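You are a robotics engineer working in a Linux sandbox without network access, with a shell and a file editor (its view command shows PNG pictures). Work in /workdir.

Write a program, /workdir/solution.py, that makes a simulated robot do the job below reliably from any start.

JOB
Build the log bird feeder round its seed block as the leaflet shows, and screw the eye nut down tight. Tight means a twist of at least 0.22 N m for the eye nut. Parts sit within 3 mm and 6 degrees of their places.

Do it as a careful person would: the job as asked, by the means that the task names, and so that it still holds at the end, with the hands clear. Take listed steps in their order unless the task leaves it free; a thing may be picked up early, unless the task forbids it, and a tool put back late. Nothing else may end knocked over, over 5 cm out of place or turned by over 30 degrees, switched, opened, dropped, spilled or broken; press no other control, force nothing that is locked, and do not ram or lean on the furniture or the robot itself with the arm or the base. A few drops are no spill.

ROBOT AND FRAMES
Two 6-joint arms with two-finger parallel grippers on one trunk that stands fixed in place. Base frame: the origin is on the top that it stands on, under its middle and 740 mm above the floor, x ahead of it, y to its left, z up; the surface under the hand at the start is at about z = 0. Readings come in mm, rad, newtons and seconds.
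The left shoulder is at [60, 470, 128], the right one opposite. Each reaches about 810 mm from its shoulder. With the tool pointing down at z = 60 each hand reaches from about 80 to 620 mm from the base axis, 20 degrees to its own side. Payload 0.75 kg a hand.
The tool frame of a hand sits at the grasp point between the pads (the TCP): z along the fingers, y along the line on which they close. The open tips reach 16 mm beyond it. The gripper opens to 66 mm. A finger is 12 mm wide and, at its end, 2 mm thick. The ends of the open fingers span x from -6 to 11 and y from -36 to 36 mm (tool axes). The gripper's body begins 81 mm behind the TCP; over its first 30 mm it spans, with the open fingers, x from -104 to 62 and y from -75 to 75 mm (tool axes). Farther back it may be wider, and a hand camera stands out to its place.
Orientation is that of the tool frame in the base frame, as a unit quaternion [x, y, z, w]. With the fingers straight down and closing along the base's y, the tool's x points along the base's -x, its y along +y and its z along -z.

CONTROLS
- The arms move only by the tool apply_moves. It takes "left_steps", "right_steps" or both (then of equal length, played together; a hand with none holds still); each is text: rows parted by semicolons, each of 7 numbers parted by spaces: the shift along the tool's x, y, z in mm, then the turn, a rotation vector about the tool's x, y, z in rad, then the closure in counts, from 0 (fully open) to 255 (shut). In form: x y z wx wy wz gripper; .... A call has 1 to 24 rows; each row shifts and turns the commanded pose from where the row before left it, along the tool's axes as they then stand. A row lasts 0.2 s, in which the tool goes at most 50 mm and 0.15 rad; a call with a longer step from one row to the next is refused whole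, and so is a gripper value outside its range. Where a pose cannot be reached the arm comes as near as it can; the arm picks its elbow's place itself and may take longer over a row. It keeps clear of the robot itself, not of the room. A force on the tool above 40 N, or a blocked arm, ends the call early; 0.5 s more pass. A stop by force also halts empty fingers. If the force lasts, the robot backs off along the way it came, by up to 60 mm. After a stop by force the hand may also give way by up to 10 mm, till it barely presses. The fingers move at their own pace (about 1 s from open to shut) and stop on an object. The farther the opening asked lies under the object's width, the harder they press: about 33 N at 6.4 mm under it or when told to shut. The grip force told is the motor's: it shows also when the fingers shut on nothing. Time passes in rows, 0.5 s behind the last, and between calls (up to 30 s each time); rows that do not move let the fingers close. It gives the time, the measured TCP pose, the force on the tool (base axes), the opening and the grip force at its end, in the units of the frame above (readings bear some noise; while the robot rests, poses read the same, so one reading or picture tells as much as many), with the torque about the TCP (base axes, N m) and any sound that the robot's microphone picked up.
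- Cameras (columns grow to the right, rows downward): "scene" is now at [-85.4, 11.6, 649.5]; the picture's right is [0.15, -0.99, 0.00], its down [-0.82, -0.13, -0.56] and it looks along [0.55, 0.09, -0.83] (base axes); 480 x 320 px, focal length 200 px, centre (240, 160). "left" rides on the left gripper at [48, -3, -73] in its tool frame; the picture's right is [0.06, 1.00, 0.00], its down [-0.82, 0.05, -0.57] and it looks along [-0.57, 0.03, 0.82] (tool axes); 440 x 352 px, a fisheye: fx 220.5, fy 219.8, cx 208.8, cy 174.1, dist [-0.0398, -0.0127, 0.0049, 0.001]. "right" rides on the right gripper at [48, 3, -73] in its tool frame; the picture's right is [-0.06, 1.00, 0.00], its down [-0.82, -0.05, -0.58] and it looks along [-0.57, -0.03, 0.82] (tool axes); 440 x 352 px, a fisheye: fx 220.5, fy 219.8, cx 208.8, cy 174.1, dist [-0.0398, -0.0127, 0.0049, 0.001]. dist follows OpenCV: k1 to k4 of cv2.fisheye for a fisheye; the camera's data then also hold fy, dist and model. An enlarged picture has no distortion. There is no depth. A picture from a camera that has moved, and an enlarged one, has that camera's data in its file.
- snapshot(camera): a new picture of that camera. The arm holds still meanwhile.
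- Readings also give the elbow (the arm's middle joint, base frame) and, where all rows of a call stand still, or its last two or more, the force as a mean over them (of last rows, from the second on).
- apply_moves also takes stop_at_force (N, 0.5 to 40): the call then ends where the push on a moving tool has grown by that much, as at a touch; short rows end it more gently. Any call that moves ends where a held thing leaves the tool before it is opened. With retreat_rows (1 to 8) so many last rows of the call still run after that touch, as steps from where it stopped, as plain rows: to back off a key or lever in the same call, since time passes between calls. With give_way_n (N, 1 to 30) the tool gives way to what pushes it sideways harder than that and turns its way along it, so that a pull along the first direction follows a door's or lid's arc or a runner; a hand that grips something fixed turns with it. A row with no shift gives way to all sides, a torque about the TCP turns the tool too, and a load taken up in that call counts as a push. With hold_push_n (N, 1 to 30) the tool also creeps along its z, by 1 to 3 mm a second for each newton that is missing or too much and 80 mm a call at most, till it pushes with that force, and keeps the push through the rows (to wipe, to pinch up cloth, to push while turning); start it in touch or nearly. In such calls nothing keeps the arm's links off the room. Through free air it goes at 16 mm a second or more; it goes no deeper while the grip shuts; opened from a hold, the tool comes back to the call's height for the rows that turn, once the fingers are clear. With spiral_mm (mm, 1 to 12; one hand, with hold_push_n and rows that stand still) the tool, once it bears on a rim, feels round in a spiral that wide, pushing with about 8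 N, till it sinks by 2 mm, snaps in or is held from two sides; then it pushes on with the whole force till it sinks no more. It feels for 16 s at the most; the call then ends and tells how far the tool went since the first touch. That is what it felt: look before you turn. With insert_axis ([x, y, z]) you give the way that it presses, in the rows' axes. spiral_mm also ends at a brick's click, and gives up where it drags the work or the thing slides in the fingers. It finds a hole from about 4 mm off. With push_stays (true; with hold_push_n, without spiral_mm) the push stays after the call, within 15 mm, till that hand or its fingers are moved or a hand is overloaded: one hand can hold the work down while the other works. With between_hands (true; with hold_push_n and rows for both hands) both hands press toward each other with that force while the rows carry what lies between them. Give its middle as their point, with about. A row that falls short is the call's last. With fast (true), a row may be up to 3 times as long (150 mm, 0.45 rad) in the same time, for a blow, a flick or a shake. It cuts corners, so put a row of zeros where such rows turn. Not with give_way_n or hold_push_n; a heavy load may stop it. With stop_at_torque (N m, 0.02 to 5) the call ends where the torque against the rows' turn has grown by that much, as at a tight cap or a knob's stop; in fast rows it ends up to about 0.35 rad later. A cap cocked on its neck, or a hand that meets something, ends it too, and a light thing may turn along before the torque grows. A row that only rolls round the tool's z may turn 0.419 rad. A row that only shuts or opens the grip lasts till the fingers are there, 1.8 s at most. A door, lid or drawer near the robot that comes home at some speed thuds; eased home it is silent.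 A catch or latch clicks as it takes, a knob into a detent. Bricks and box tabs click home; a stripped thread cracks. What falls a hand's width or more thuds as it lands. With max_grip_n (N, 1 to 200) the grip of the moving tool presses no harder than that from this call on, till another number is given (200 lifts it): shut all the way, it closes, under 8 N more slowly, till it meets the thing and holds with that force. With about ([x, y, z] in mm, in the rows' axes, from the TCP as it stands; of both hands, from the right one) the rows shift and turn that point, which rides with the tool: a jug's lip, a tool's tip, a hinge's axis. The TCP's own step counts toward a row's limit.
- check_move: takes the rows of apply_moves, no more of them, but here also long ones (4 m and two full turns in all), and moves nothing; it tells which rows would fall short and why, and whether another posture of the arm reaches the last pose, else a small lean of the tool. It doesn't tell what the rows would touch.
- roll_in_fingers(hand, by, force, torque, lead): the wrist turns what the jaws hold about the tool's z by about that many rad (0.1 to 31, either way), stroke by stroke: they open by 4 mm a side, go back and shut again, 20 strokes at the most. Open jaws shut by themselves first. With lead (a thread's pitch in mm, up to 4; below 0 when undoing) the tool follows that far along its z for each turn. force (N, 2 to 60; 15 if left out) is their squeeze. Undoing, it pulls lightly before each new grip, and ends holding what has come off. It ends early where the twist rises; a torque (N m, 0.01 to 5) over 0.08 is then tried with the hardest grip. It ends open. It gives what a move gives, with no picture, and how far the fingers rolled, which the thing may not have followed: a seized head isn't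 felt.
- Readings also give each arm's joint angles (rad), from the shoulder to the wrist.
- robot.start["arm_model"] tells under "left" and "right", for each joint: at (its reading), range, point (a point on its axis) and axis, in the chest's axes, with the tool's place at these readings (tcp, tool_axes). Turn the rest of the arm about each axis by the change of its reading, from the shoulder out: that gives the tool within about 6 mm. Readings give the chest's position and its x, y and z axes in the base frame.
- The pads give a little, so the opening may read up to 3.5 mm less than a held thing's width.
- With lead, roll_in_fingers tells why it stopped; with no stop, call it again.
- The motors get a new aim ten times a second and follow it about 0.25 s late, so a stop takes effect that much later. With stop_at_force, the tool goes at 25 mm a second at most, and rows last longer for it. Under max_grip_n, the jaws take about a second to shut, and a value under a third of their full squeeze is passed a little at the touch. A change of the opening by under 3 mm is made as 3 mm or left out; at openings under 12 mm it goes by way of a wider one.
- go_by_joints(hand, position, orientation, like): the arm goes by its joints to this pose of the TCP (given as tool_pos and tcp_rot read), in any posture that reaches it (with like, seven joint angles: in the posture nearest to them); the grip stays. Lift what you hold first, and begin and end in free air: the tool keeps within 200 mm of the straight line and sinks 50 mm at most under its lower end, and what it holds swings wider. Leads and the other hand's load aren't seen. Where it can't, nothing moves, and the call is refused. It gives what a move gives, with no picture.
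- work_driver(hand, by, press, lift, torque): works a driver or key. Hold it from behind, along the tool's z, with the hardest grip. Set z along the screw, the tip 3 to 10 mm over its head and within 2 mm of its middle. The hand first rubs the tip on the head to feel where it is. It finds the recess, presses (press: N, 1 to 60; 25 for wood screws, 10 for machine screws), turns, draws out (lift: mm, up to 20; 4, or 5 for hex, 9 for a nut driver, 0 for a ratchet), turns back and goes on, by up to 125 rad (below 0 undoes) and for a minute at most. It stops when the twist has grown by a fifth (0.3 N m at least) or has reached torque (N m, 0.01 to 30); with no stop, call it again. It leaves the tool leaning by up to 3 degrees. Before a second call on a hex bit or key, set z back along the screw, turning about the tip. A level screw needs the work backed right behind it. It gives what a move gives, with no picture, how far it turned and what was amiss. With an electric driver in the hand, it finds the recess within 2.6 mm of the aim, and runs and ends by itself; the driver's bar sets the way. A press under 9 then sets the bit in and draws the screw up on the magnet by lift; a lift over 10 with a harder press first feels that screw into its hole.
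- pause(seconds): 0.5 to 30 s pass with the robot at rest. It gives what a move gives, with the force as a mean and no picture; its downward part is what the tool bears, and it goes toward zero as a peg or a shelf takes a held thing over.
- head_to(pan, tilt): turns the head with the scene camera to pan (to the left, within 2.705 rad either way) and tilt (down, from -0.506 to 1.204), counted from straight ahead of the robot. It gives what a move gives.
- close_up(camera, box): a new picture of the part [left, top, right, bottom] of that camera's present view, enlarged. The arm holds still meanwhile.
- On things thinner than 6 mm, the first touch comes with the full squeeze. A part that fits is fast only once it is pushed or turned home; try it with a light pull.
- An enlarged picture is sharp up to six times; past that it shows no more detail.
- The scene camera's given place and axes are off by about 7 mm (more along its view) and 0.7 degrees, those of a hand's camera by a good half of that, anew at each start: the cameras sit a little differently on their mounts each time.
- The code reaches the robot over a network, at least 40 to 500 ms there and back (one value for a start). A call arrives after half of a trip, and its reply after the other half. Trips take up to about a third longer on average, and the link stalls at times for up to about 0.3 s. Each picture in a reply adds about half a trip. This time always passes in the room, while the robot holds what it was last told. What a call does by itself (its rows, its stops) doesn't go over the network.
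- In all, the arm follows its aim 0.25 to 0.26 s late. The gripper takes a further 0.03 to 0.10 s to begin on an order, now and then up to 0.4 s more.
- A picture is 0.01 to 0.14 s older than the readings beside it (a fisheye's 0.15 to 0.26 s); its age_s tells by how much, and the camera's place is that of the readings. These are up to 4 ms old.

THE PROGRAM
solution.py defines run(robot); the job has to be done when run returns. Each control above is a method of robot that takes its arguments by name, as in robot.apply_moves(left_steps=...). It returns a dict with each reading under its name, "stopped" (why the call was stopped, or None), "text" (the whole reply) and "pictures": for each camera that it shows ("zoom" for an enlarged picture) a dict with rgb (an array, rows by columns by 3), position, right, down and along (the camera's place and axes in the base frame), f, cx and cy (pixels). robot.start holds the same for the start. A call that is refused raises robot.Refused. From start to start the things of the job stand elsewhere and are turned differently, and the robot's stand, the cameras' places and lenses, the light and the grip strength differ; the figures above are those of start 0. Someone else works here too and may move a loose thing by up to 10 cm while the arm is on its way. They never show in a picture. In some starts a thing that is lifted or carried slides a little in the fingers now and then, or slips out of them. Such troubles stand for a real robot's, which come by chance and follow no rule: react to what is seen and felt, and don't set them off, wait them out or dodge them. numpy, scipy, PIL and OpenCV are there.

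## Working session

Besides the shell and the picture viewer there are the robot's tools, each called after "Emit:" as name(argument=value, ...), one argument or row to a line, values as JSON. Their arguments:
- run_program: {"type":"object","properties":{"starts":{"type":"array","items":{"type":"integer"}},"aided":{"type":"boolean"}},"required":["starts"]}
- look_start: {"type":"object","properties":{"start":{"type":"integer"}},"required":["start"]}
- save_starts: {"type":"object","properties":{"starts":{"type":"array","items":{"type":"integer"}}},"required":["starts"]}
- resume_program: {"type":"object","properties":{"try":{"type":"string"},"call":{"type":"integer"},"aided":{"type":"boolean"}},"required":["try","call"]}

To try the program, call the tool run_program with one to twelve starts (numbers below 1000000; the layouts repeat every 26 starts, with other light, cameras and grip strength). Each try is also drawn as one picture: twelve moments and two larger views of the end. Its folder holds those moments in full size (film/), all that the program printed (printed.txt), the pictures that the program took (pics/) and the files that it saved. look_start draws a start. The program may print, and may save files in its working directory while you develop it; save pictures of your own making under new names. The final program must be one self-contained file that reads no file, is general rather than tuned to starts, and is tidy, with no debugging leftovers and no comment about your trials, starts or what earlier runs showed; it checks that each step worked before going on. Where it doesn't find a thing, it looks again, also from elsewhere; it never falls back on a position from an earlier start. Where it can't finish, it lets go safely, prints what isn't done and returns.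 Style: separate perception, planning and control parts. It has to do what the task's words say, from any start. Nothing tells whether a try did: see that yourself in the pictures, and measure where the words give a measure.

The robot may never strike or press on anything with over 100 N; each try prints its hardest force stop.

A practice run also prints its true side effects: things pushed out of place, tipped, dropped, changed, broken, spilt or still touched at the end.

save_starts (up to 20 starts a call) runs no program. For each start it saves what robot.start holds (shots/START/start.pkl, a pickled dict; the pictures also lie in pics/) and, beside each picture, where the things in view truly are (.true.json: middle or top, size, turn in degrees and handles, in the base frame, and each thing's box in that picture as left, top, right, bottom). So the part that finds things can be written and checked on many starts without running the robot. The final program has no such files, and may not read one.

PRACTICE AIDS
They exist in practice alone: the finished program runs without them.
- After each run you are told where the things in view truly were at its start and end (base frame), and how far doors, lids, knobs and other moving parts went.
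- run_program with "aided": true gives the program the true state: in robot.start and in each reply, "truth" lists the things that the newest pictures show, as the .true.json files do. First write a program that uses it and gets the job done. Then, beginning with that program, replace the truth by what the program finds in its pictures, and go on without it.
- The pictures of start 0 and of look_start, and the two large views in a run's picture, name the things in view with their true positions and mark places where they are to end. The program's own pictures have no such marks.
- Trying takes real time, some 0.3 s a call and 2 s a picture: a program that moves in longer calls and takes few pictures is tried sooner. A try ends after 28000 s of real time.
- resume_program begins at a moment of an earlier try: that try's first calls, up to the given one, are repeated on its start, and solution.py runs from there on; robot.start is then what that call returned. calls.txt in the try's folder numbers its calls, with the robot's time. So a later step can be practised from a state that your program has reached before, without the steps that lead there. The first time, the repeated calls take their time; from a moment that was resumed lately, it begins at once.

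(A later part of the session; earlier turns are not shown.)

Emit:
run_program(
  starts=[125,126,128,129,140,143,149,150],
  aided=true,
)

```text
start 125: the program ran to its end; ended at 2256 s after 1439 calls; force stops 2, the hardest at 44 N; side effects: none; picture: runs/046_start125/film.png
truly, at the start (base frame, mm): feeder floor middle [441.0, 14.0, 103.0], turned 2.0 degrees; notched log middle [598.0, -336.0, 26.0], turned 90.0 degrees; notched log middle [598.0, -184.0, 26.0], turned 90.0 degrees; notched log middle [554.0, -336.0, 26.0], turned 90.0 degrees; notched log middle [554.0, -184.0, 26.0], turned 90.0 degrees; notched log middle [510.0, -336.0, 26.0], turned 90.0 degrees; notched log middle [510.0, -184.0, 26.0], turned 90.0 degrees; notched log middle [466.0, -336.0, 26.0], turned 90.0 degrees; notched log middle [466.0, -184.0, 26.0], turned 90.0 degrees; notched log middle [422.0, -336.0, 26.0], turned 90.0 degrees; notched log middle [422.0, -184.0, 26.0], turned 90.0 degrees; seed block middle [598.0, 180.0, 49.0], turned 90.0 degrees; gable middle [465.0, 160.0, 46.0], turned -180.0 degrees; gable middle [465.0, 204.0, 46.0], turned 180.0 degrees; feeder roof middle [463.0, 367.0, 48.0], turned -77.0 degrees; eye nut middle [598.0, 350.0, 33.0], turned 90.0 degrees
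truly, at the end (base frame, mm): feeder floor middle [470.0, 14.0, 103.0], turned -23.0 degrees; notched log middle [431.0, 33.0, 98.0], turned 66.0 degrees; notched log middle [454.0, -26.0, 83.0], turned -23.0 degrees; notched log middle [513.0, -2.0, 99.0], turned -113.0 degrees; notched log middle [489.0, 55.0, 51.0], turned 157.0 degrees; notched log middle [430.0, 32.0, 66.0], turned 67.0 degrees; notched log middle [453.0, -27.0, 51.0], turned 157.0 degrees; notched log middle [513.0, -3.0, 67.0], turned 66.0 degrees; notched log middle [512.0, -4.0, 35.0], turned -113.0 degrees; notched log middle [429.0, 32.0, 35.0], turned 67.0 degrees; seed block middle [469.0, 15.0, 53.0], turned -36.0 degrees; gable middle [454.0, -25.0, 134.0], turned -23.0 degrees; feeder roof middle [471.0, 14.0, 151.0], turned 157.0 degrees; copper collar middle [470.0, 13.0, 192.0], turned -158.0 degrees; eye nut middle [470.0, 14.0, 218.0], turned -61.0 degrees; lamp battery middle [270.0, -720.0, 141.0], turned 94.0 degrees
c238 Trouble: a part has slipped from the right hand
c358 Trouble: no hand can take the log
c380 Trouble: no hand can take the log
c749 Trouble: the left arm was stopped: stopped in row 4 (left hand): the force on the tool passed its limit at 42 N (the readings are from after the stop); the commanded pose is now the measured one
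c780 Trouble: the left arm was stopped: stopped in row 6 (left hand): the force on the tool passed its limit at 44 N (the readings are from after the stop); the commanded pose is now the measured one
c1439 The feeder is built and the eye nut is tight.
c1439 t 2256 real 4058

start 126: the program ran to its end; ended at 2140 s after 1151 calls; force stops 0; side effects: none; picture: runs/046_start126/film.png
truly, at the start (base frame, mm): feeder floor middle [431.0, 57.0, 103.0], turned 8.0 degrees; notched log middle [548.0, -286.0, 26.0], turned 90.0 degrees; notched log middle [548.0, -134.0, 26.0], turned 90.0 degrees; notched log middle [504.0, -286.0, 26.0], turned 90.0 degrees; notched log middle [504.0, -134.0, 26.0], turned 90.0 degrees; notched log middle [460.0, -286.0, 26.0], turned 90.0 degrees; notched log middle [460.0, -134.0, 26.0], turned 90.0 degrees; notched log middle [416.0, -286.0, 26.0], turned 90.0 degrees; notched log middle [416.0, -134.0, 26.0], turned 90.0 degrees; notched log middle [372.0, -286.0, 26.0], turned 90.0 degrees; notched log middle [372.0, -134.0, 26.0], turned 90.0 degrees; seed block middle [548.0, 230.0, 49.0], turned 90.0 degrees; gable middle [415.0, 210.0, 46.0], turned -180.0 degrees; gable middle [415.0, 254.0, 46.0], turned -180.0 degrees; feeder roof middle [388.0, 412.0, 48.0], turned -112.0 degrees; eye nut middle [560.0, 432.0, 18.0], turned 50.0 degrees
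truly, at the end (base frame, mm): feeder floor middle [452.0, 55.0, 103.0], turned -9.0 degrees; notched log middle [408.0, 61.0, 67.0], turned 80.0 degrees; notched log middle [497.0, 47.0, 98.0], turned 79.0 degrees; notched log middle [460.0, 99.0, 51.0], turned -9.0 degrees; notched log middle [444.0, 10.0, 83.0], turned -10.0 degrees; notched log middle [445.0, 10.0, 51.0], turned -9.0 degrees; notched log middle [409.0, 63.0, 99.0], turned 79.0 degrees; notched log middle [497.0, 47.0, 67.0], turned 80.0 degrees; notched log middle [497.0, 49.0, 35.0], turned 81.0 degrees; notched log middle [408.0, 62.0, 35.0], turned 81.0 degrees; seed block middle [451.0, 56.0, 53.0], turned 4.0 degrees; gable middle [444.0, 11.0, 134.0], turned 169.0 degrees; feeder roof middle [453.0, 55.0, 151.0], turned 169.0 degrees; copper collar middle [452.0, 56.0, 192.0], turned -126.0 degrees; eye nut middle [452.0, 55.0, 219.0], turned -79.0 degrees; lamp battery middle [220.0, -670.0, 141.0], turned 94.0 degrees
c1151 The feeder is built and the eye nut is tight.
c1151 t 2140 real 3883

start 128: the program ran to its end; ended at 2117 s after 1187 calls; force stops 0; side effects: none; picture: runs/046_start128/film.png
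truly, at the start (base frame, mm): feeder floor middle [417.0, 31.0, 103.0], turned -177.0 degrees; notched log middle [548.0, -336.0, 26.0], turned 90.0 degrees; notched log middle [548.0, -184.0, 26.0], turned 90.0 degrees; notched log middle [504.0, -336.0, 26.0], turned 90.0 degrees; notched log middle [504.0, -184.0, 26.0], turned 90.0 degrees; notched log middle [460.0, -336.0, 26.0], turned 90.0 degrees; notched log middle [460.0, -184.0, 26.0], turned 90.0 degrees; notched log middle [416.0, -336.0, 26.0], turned 90.0 degrees; notched log middle [416.0, -184.0, 26.0], turned 90.0 degrees; notched log middle [372.0, -336.0, 26.0], turned 90.0 degrees; notched log middle [317.0, -184.0, 11.0], turned -101.0 degrees; seed block middle [643.0, 170.0, 26.0], turned 89.0 degrees; gable middle [407.0, 184.0, 46.0], turned 176.0 degrees; gable middle [410.0, 228.0, 46.0], turned 176.0 degrees; feeder roof middle [402.0, 386.0, 48.0], turned -28.0 degrees; copper collar middle [571.0, 265.0, 16.0], turned -57.0 degrees
truly, at the end (base frame, mm): feeder floor middle [437.0, 23.0, 103.0], turned 154.0 degrees; notched log middle [477.0, 2.0, 35.0], turned 64.0 degrees; notched log middle [476.0, 0.0, 98.0], turned 61.0 degrees; notched log middle [417.0, -18.0, 51.0], turned -27.0 degrees; notched log middle [415.0, -18.0, 83.0], turned -29.0 degrees; notched log middle [397.0, 43.0, 67.0], turned 62.0 degrees; notched log middle [477.0, 1.0, 67.0], turned -118.0 degrees; notched log middle [397.0, 43.0, 35.0], turned 63.0 degrees; notched log middle [397.0, 44.0, 98.0], turned 61.0 degrees; seed block middle [436.0, 23.0, 53.0], turned -72.0 degrees; gable middle [415.0, -16.0, 134.0], turned 151.0 degrees; feeder roof middle [438.0, 22.0, 152.0], turned -30.0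 degrees; copper collar middle [438.0, 24.0, 193.0], turned 41.0 degrees; eye nut middle [437.0, 23.0, 220.0], turned 61.0 degrees; lamp battery middle [220.0, -720.0, 141.0], turned 94.0 degrees; battery charger middle [390.0, -780.0, 150.0], turned -90.0 degrees
c1187 The feeder is built and the eye nut is tight.
c1187 t 2117 real 3871

start 129: the program ran to its end; ended at 2026 s after 1184 calls; force stops 0; side effects: none; picture: runs/046_start129/film.png
truly, at the start (base frame, mm): feeder floor middle [410.0, 53.0, 103.0], turned 98.0 degrees; notched log middle [548.0, -286.0, 26.0], turned 90.0 degrees; notched log middle [548.0, -134.0, 26.0], turned 90.0 degrees; notched log middle [504.0, -286.0, 26.0], turned 90.0 degrees; notched log middle [504.0, -134.0, 26.0], turned 90.0 degrees; notched log middle [460.0, -286.0, 26.0], turned 90.0 degrees; notched log middle [460.0, -134.0, 26.0], turned 90.0 degrees; notched log middle [416.0, -286.0, 26.0], turned 90.0 degrees; notched log middle [416.0, -134.0, 26.0], turned 90.0 degrees; notched log middle [372.0, -286.0, 26.0], turned 90.0 degrees; notched log middle [285.0, -226.0, 11.0], turned -45.0 degrees; seed block middle [572.0, 235.0, 49.0], turned 124.0 degrees; gable middle [411.0, 206.0, 46.0], turned -174.0 degrees; gable middle [407.0, 250.0, 46.0], turned -174.0 degrees; feeder roof middle [339.0, 419.0, 42.0], turned -59.0 degrees; eye nut middle [519.0, 432.0, 18.0], turned -127.0 degrees
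truly, at the end (base frame, mm): feeder floor middle [410.0, 58.0, 103.0], turned 77.0 degrees; notched log middle [421.0, 102.0, 98.0], turned -14.0 degrees; notched log middle [401.0, 14.0, 35.0], turned -12.0 degrees; notched log middle [400.0, 15.0, 98.0], turned -14.0 degrees; notched log middle [400.0, 15.0, 67.0], turned -13.0 degrees; notched log middle [366.0, 69.0, 82.0], turned -104.0 degrees; notched log middle [367.0, 68.0, 51.0], turned 77.0 degrees; notched log middle [454.0, 48.0, 83.0], turned 76.0 degrees; notched log middle [421.0, 102.0, 35.0], turned -12.0 degrees; notched log middle [455.0, 49.0, 51.0], turned 77.0 degrees; notched log middle [421.0, 102.0, 67.0], turned 167.0 degrees; seed block middle [412.0, 59.0, 53.0], turned 59.0 degrees; gable middle [367.0, 69.0, 134.0], turned 76.0 degrees; feeder roof middle [410.0, 59.0, 151.0], turned -104.0 degrees; copper collar middle [409.0, 59.0, 192.0], turned -26.0 degrees; eye nut middle [410.0, 58.0, 219.0], turned 169.0 degrees
c502 Trouble: a part has slipped from the left hand
c1184 The feeder is built and the eye nut is tight.
c1184 t 2026 real 3734

start 140: the program ran to its end; ended at 2233 s after 1137 calls; force stops 0; side effects: none; picture: runs/046_start140/film.png
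truly, at the start (base frame, mm): feeder floor middle [412.0, 78.0, 103.0], turned 88.0 degrees; notched log middle [548.0, -286.0, 26.0], turned 90.0 degrees; notched log middle [548.0, -134.0, 26.0], turned 90.0 degrees; notched log middle [504.0, -286.0, 26.0], turned 90.0 degrees; notched log middle [504.0, -134.0, 26.0], turned 90.0 degrees; notched log middle [460.0, -286.0, 26.0], turned 90.0 degrees; notched log middle [460.0, -134.0, 26.0], turned 90.0 degrees; notched log middle [416.0, -286.0, 26.0], turned 90.0 degrees; notched log middle [416.0, -134.0, 26.0], turned 90.0 degrees; notched log middle [372.0, -286.0, 26.0], turned 90.0 degrees; notched log middle [372.0, -134.0, 26.0], turned 90.0 degrees; seed block middle [583.0, 251.0, 49.0], turned 43.0 degrees; gable middle [414.0, 215.0, 46.0], turned -179.0 degrees; gable middle [413.0, 259.0, 46.0], turned -179.0 degrees; feeder roof middle [388.0, 427.0, 48.0], turned 127.0 degrees; copper collar middle [553.0, 351.0, 16.0], turned 93.0 degrees
truly, at the end (base frame, mm): feeder floor middle [401.0, 91.0, 103.0], turned 56.0 degrees; notched log middle [376.0, 54.0, 99.0], turned -33.0 degrees; notched log middle [377.0, 54.0, 35.0], turned -33.0 degrees; notched log middle [425.0, 130.0, 99.0], turned 147.0 degrees; notched log middle [377.0, 53.0, 67.0], turned -33.0 degrees; notched log middle [363.0, 116.0, 83.0], turned 57.0 degrees; notched log middle [426.0, 129.0, 67.0], turned -33.0 degrees; notched log middle [438.0, 67.0, 83.0], turned 57.0 degrees; notched log middle [364.0, 115.0, 51.0], turned 57.0 degrees; notched log middle [427.0, 129.0, 35.0], turned 147.0 degrees; notched log middle [439.0, 67.0, 51.0], turned 57.0 degrees; seed block middle [400.0, 92.0, 53.0], turned -87.0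 degrees; feeder roof middle [401.0, 93.0, 151.0], turned 57.0 degrees; copper collar middle [401.0, 91.0, 192.0], turned -71.0 degrees; eye nut middle [401.0, 91.0, 219.0], turned -68.0 degrees; lamp battery middle [220.0, -670.0, 141.0], turned 94.0 degrees
c1137 The feeder is built and the eye nut is tight.
c1137 t 2232 real 4039

start 143: the program ran to its end; ended at 2228 s after 1171 calls; force stops 0; side effects: none; picture: runs/046_start143/film.png
truly, at the start (base frame, mm): feeder floor middle [488.0, 57.0, 103.0], turned 93.0 degrees; notched log middle [598.0, -286.0, 26.0], turned 90.0 degrees; notched log middle [598.0, -134.0, 26.0], turned 90.0 degrees; notched log middle [554.0, -286.0, 26.0], turned 90.0 degrees; notched log middle [554.0, -134.0, 26.0], turned 90.0 degrees; notched log middle [510.0, -286.0, 26.0], turned 90.0 degrees; notched log middle [510.0, -134.0, 26.0], turned 90.0 degrees; notched log middle [466.0, -286.0, 26.0], turned 90.0 degrees; notched log middle [466.0, -134.0, 26.0], turned 90.0 degrees; notched log middle [422.0, -286.0, 26.0], turned 90.0 degrees; notched log middle [422.0, -134.0, 26.0], turned 90.0 degrees; seed block middle [700.0, 219.0, 26.0], turned -95.0 degrees; gable middle [457.0, 202.0, 46.0], turned 179.0 degrees; gable middle [458.0, 246.0, 46.0], turned 179.0 degrees; feeder roof middle [466.0, 384.0, 48.0], turned 89.0 degrees; copper collar middle [593.0, 309.0, 16.0], turned 89.0 degrees
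truly, at the end (base frame, mm): feeder floor middle [490.0, 69.0, 103.0], turned 82.0 degrees; notched log middle [482.0, 23.0, 99.0], turned -9.0 degrees; notched log middle [496.0, 112.0, 98.0], turned 171.0 degrees; notched log middle [483.0, 24.0, 67.0], turned 171.0 degrees; notched log middle [444.0, 75.0, 82.0], turned 81.0 degrees; notched log middle [497.0, 113.0, 66.0], turned 171.0 degrees; notched log middle [446.0, 76.0, 51.0], turned 81.0 degrees; notched log middle [483.0, 25.0, 35.0], turned 172.0 degrees; notched log middle [497.0, 114.0, 35.0], turned -8.0 degrees; seed block middle [490.0, 69.0, 53.0], turned -74.0 degrees; gable middle [445.0, 75.0, 134.0], turned 81.0 degrees; feeder roof middle [489.0, 68.0, 151.0], turned 81.0 degrees; copper collar middle [489.0, 68.0, 192.0], turned 114.0 degrees; eye nut middle [490.0, 69.0, 219.0], turned -57.0 degrees; lamp battery middle [270.0, -670.0, 141.0], turned 94.0 degrees; kitchen scale middle [120.0, -730.0, 129.0], turned -180.0 degrees
c1171 The feeder is built and the eye nut is tight.
c1171 t 2228 real 4056

start 149: the program ran to its end; ended at 2165 s after 1235 calls; force stops 0; side effects: none; picture: runs/046_start149/film.png
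truly, at the start (base frame, mm): feeder floor middle [464.0, -44.0, 103.0], turned 99.0 degrees; notched log middle [598.0, -386.0, 26.0], turned 90.0 degrees; notched log middle [598.0, -234.0, 26.0], turned 90.0 degrees; notched log middle [554.0, -386.0, 26.0], turned 90.0 degrees; notched log middle [554.0, -234.0, 26.0], turned 90.0 degrees; notched log middle [510.0, -386.0, 26.0], turned 90.0 degrees; notched log middle [510.0, -234.0, 26.0], turned 90.0 degrees; notched log middle [466.0, -386.0, 26.0], turned 90.0 degrees; notched log middle [466.0, -234.0, 26.0], turned 90.0 degrees; notched log middle [422.0, -386.0, 26.0], turned 90.0 degrees; notched log middle [422.0, -234.0, 26.0], turned 90.0 degrees; seed block middle [600.0, 126.0, 49.0], turned 90.0 degrees; gable middle [467.0, 107.0, 46.0], turned 180.0 degrees; gable middle [467.0, 151.0, 46.0], turned 180.0 degrees; feeder roof middle [423.0, 321.0, 42.0], turned -22.0 degrees; copper collar middle [601.0, 216.0, 16.0], turned 90.0 degrees
truly, at the end (base frame, mm): feeder floor middle [442.0, -23.0, 103.0], turned 87.0 degrees; notched log middle [443.0, 23.0, 98.0], turned -3.0 degrees; notched log middle [444.0, 23.0, 67.0], turned -3.0 degrees; notched log middle [439.0, -67.0, 99.0], turned -3.0 degrees; notched log middle [440.0, -67.0, 67.0], turned -3.0 degrees; notched log middle [396.0, -20.0, 83.0], turned 88.0 degrees; notched log middle [440.0, -68.0, 35.0], turned 177.0 degrees; notched log middle [397.0, -20.0, 51.0], turned 87.0 degrees; notched log middle [445.0, 22.0, 35.0], turned -3.0 degrees; seed block middle [440.0, -22.0, 53.0], turned 110.0 degrees; gable middle [396.0, -19.0, 134.0], turned 87.0 degrees; feeder roof middle [442.0, -22.0, 151.0], turned -93.0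 degrees; copper collar middle [441.0, -22.0, 192.0], turned 71.0 degrees; eye nut middle [442.0, -23.0, 219.0], turned -135.0 degrees; lamp battery middle [270.0, -770.0, 141.0], turned 94.0 degrees; feeder log board middle [510.0, -310.0, 9.0], turned 90.0 degrees
c1235 The feeder is built and the eye nut is tight.
c1235 t 2165 real 3826

start 150: the program ran to its end; ended at 2433 s after 1228 calls; force stops 0; side effects: lf log2 on the floor; picture: runs/046_start150/film.png
truly, at the start (base frame, mm): feeder floor middle [479.0, -2.0, 103.0], turned 89.0 degrees; notched log middle [598.0, -336.0, 26.0], turned 90.0 degrees; notched log middle [598.0, -184.0, 26.0], turned 90.0 degrees; notched log middle [554.0, -336.0, 26.0], turned 90.0 degrees; notched log middle [554.0, -184.0, 26.0], turned 90.0 degrees; notched log middle [510.0, -336.0, 26.0], turned 90.0 degrees; notched log middle [510.0, -184.0, 26.0], turned 90.0 degrees; notched log middle [466.0, -336.0, 26.0], turned 90.0 degrees; notched log middle [466.0, -184.0, 26.0], turned 90.0 degrees; notched log middle [422.0, -336.0, 26.0], turned 90.0 degrees; notched log middle [422.0, -184.0, 26.0], turned 90.0 degrees; seed block middle [598.0, 180.0, 49.0], turned 90.0 degrees; gable middle [465.0, 160.0, 46.0], turned -180.0 degrees; gable middle [465.0, 204.0, 46.0], turned -180.0 degrees; feeder roof middle [470.0, 342.0, 48.0], turned 90.0 degrees; bird feeder leaflet middle [188.0, -15.0, 133.0], turned 93.0 degrees
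truly, at the end (base frame, mm): feeder floor middle [480.0, -2.0, 103.0], turned 89.0 degrees; notched log middle [481.0, 44.0, 35.0], turned 179.0 degrees; notched log middle [481.0, 44.0, 99.0], turned 179.0 degrees; notched log middle [1097.0, -382.0, -729.0], turned 172.0 degrees; notched log middle [436.0, -1.0, 83.0], turned 89.0 degrees; notched log middle [480.0, -46.0, 35.0], turned -1.0 degrees; notched log middle [525.0, -2.0, 83.0], turned 89.0 degrees; notched log middle [480.0, -46.0, 67.0], turned -1.0 degrees; notched log middle [481.0, 44.0, 67.0], turned -1.0 degrees; notched log middle [525.0, -1.0, 51.0], turned 89.0 degrees; notched log middle [435.0, 0.0, 51.0], turned 89.0 degrees; seed block middle [479.0, -1.0, 53.0], turned 33.0 degrees; gable middle [465.0, 160.0, 46.0], turned -180.0 degrees; gable middle [465.0, 204.0, 46.0], turned -180.0 degrees; feeder roof middle [470.0, 342.0, 48.0], turned 90.0 degrees; copper collar middle [598.0, 270.0, 16.0], turned 90.0 degrees
c134 Trouble: a part has slipped from the right hand
c323 Trouble: a part has slipped from the right hand
c433 Trouble: the left arm has fallen short
c516 Trouble: no log is to be found
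c592 Trouble: no log is to be found
c672 Trouble: no log is to be found
c745 Trouble: no log is to be found
c825 Trouble: no log is to be found
c899 Trouble: no log is to be found
c971 Trouble: no log is to be found
c1040 Trouble: the left arm has fallen short
c1116 Trouble: no log is to be found
c1140 Trouble: the right camera does not show things where they should be
c1227 Trouble: no log is to be found
c1228 Not done. Still to be put in place: 1 x log, 2 x gable, 1 x roof, 1 x collar, 1 x eye nut; then the eye nut has to be tightened.
c1228 t 2433 real 3163
```

```bash
cd /workdir && ls runs | tail -12 && wc -l src/*.py solution.py
```

```text
045_start120
045_start122
045_start123
045_start124
046_start125
046_start126
046_start128
046_start129
046_start140
046_start143
046_start149
046_start150
   271 src/a_geometry.py
   159 src/b_shapes.py
   133 src/b_tkinds.py
   398 src/c_vision.py
   321 src/d_search.py
    76 src/f_kinematics.py
   485 src/g_planning.py
   327 src/h_control.py
   277 src/i_looks.py
   336 src/j_hands.py
   216 src/k_job.py
  3145 solution.py
  6144 total
```

```bash
cd /workdir && for s in 125 126 128 129 140 143 149 150; do python3 final.py 046_start$s 2>&1 | tail -4; done
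```

```text
46 125 1.2 0.4 0.2 0.9 0.5 1.1 1.4 2.1 1.9 2.2 3.0(-3,0,0) 3.2(1,-3,-1) 3.0(-0,-3,-1) 1.6 0.7
46 126 1.9 0.9 0.6 1.2 0.2 0.9 1.1 1.8 1.2 1.1 0.9 1.7 1.0 1.1 1.1
46 128 1.9 0.5 0.9 1.0 0.8 0.3 1.9 1.2 1.9 0.5 2.1 3.8(-3,2,1) 2.4(2,-0,-0) 1.1 1.6
46 129 2.1 0.9 0.9 1.4 1.2 1.2 0.8 0.8 0.3 0.7 0.5 0.6 1.4 1.3 0.7
46 140 2.0 0.3 0.3 0.4 1.3 0.9 0.6 1.2 1.8 2.7(3,-0,0) 0.7 3.0(2,2,-1) 1.6 2.1 0.5
46 143 0.9 0.5 1.0 0.6 0.2 1.1 1.5 1.9 2.0 1.7 2.0 2.4(-1,2,-1) 1.6 1.9 0.8
46 149 2.2(1,2,1) 0.9 0.8 1.2 1.1 1.1 1.5 1.3 0.6 2.1 1.0 2.3(1,2,-1) 1.6 1.5 1.1
46 150 1.5 1.0 1.3 1.8 1.2 1.0 1.3 0.8 1.0 1.0
```

```bash
cd /workdir && cat final.py && cat t56.py | head -60 && python3 t56.py 046_start125 046_start128 046_start140 2>&1 | tail -50
```

```text
"""final.py RUN...: last true pose of each seat's part relative to the floor (from aided replies)"""
import sys,pickle,numpy as np,re
from dev import *
NAME={'notched log':LOG,'gable':GABLE,'seed block':SEED_BLOCK,'feeder roof':ROOF,'copper collar':COLLAR,'eye nut':NUT}
def errors(truth):
    f=[t for t in truth if t['name']=='feeder floor']
    if not f: return {}
    F=shift(*f[0]['centre'][:2])@turn(Z,f[0]['yaw']%180);out={}
    for t in truth:
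        k=NAME.get(t['name'])
        if not k: continue
        p=carry(inverse(F),np.array(t['centre'],float))
        for i,(kind,seats) in enumerate(STEPS):
            for j,s in enumerate(seats):
                e=p-carry(s,kind.centre)
                if kind is NUT: e[2]=p[2]-219
                if kind is k and np.linalg.norm(e)<9: out[i,j]=(s[:3,:3].T@e,t.get('tilt'))
    return out
if __name__=='__main__':
  for run in sys.argv[1:]:
    f=open(f'/workdir/runs/{run}/replies.pkl','rb');H={}
    while True:
        try: n,c,k,r=pickle.load(f)
        except EOFError: break
        if 'truth' in r:
            for key,v in errors(r['truth']).items(): H.setdefault(key,[]).append(v)
    out=[]
    for key in sorted(H):
        e=np.mean([v[0] for v in H[key][-25:]],axis=0);out.append('%.1f'%np.linalg.norm(e)+('(%.0f,%.0f,%.0f)'%tuple(e) if np.linalg.norm(e)>2.2 else ''))
    print(run[1:3],run[9:],*out)
"""shear of the top (layers 5+6) over the phases of a run"""
from final import *
def top(H):
    P=[(STEPS[i][1][j][:2,3],H[i,j][:2]) for i in (5,6) for j in (0,1) if (i,j) in H]
    if len(P)<4: return None
    m=np.mean([e for _,e in P],axis=0);tw=np.mean([(p[0]*e[1]-p[1]*e[0])/45 for p,e in P])
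    return np.array([*m,tw])
for run in sys.argv[1:]:
    cps={int(l.split()[1]):int(l.split()[3]) for l in open(f'/workdir/runs/{run}/log.txt') if l.startswith('CP')}
    f=open(f'/workdir/runs/{run}/replies.pkl','rb');H={};S=[];stage=None
    while True:
        try: n,c,k,r=pickle.load(f)
        except EOFError: break
        if 'truth' in r:
            for (i,j),v in errors(r['truth']).items(): H[i,j]=STEPS[i][1][j][:3,:3]@v[0]
        if n in cps:
            S.append((cps[n],top(H)))
    S.append((-1,top(H)))
    fm=lambda v:'      -       ' if v is None else '%4.1f %4.1f t%4.1f'%tuple(v)
    first=lambda s:next((v for st,v in S if st==s),None)
    Z0=[v for st,v in S if st==0 and v is not None]
    print(run[1:3],'%3s'%run[9:],*[fm(v)+' |' for v in (first(3),first(2),first(1),first(0),np.mean(Z0[len(Z0)//2-2:len(Z0)//2+2],axis=0) if len(Z0)>8 else None,np.mean(Z0[-6:-3],axis=0) if len(Z0)>8 else None,S[-1][1])])
46 125  0.1  2.7 t 1.2 | -0.2  2.8 t 0.9 | -0.2  2.8 t 0.9 | -0.2  2.8 t 0.9 | -0.4 -2.8 t 0.4 |  0.4 -3.3 t 0.7 | -1.0 -2.1 t-0.1 |
46 128  1.7 -1.3 t-1.5 |  1.5 -1.3 t-1.3 |  1.5 -1.3 t-1.3 |  1.5 -1.3 t-1.3 | -0.7  1.0 t-1.6 | -0.5  0.9 t-1.8 |  0.3  0.6 t-1.9 |
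46 140 -0.3  1.2 t 0.6 | -0.3  1.2 t 0.6 | -0.3  1.2 t 0.6 |  1.2  1.5 t 0.8 |  0.6  1.7 t 1.0 |  0.9  1.6 t 1.0 |  0.4  2.1 t 0.8 |
```

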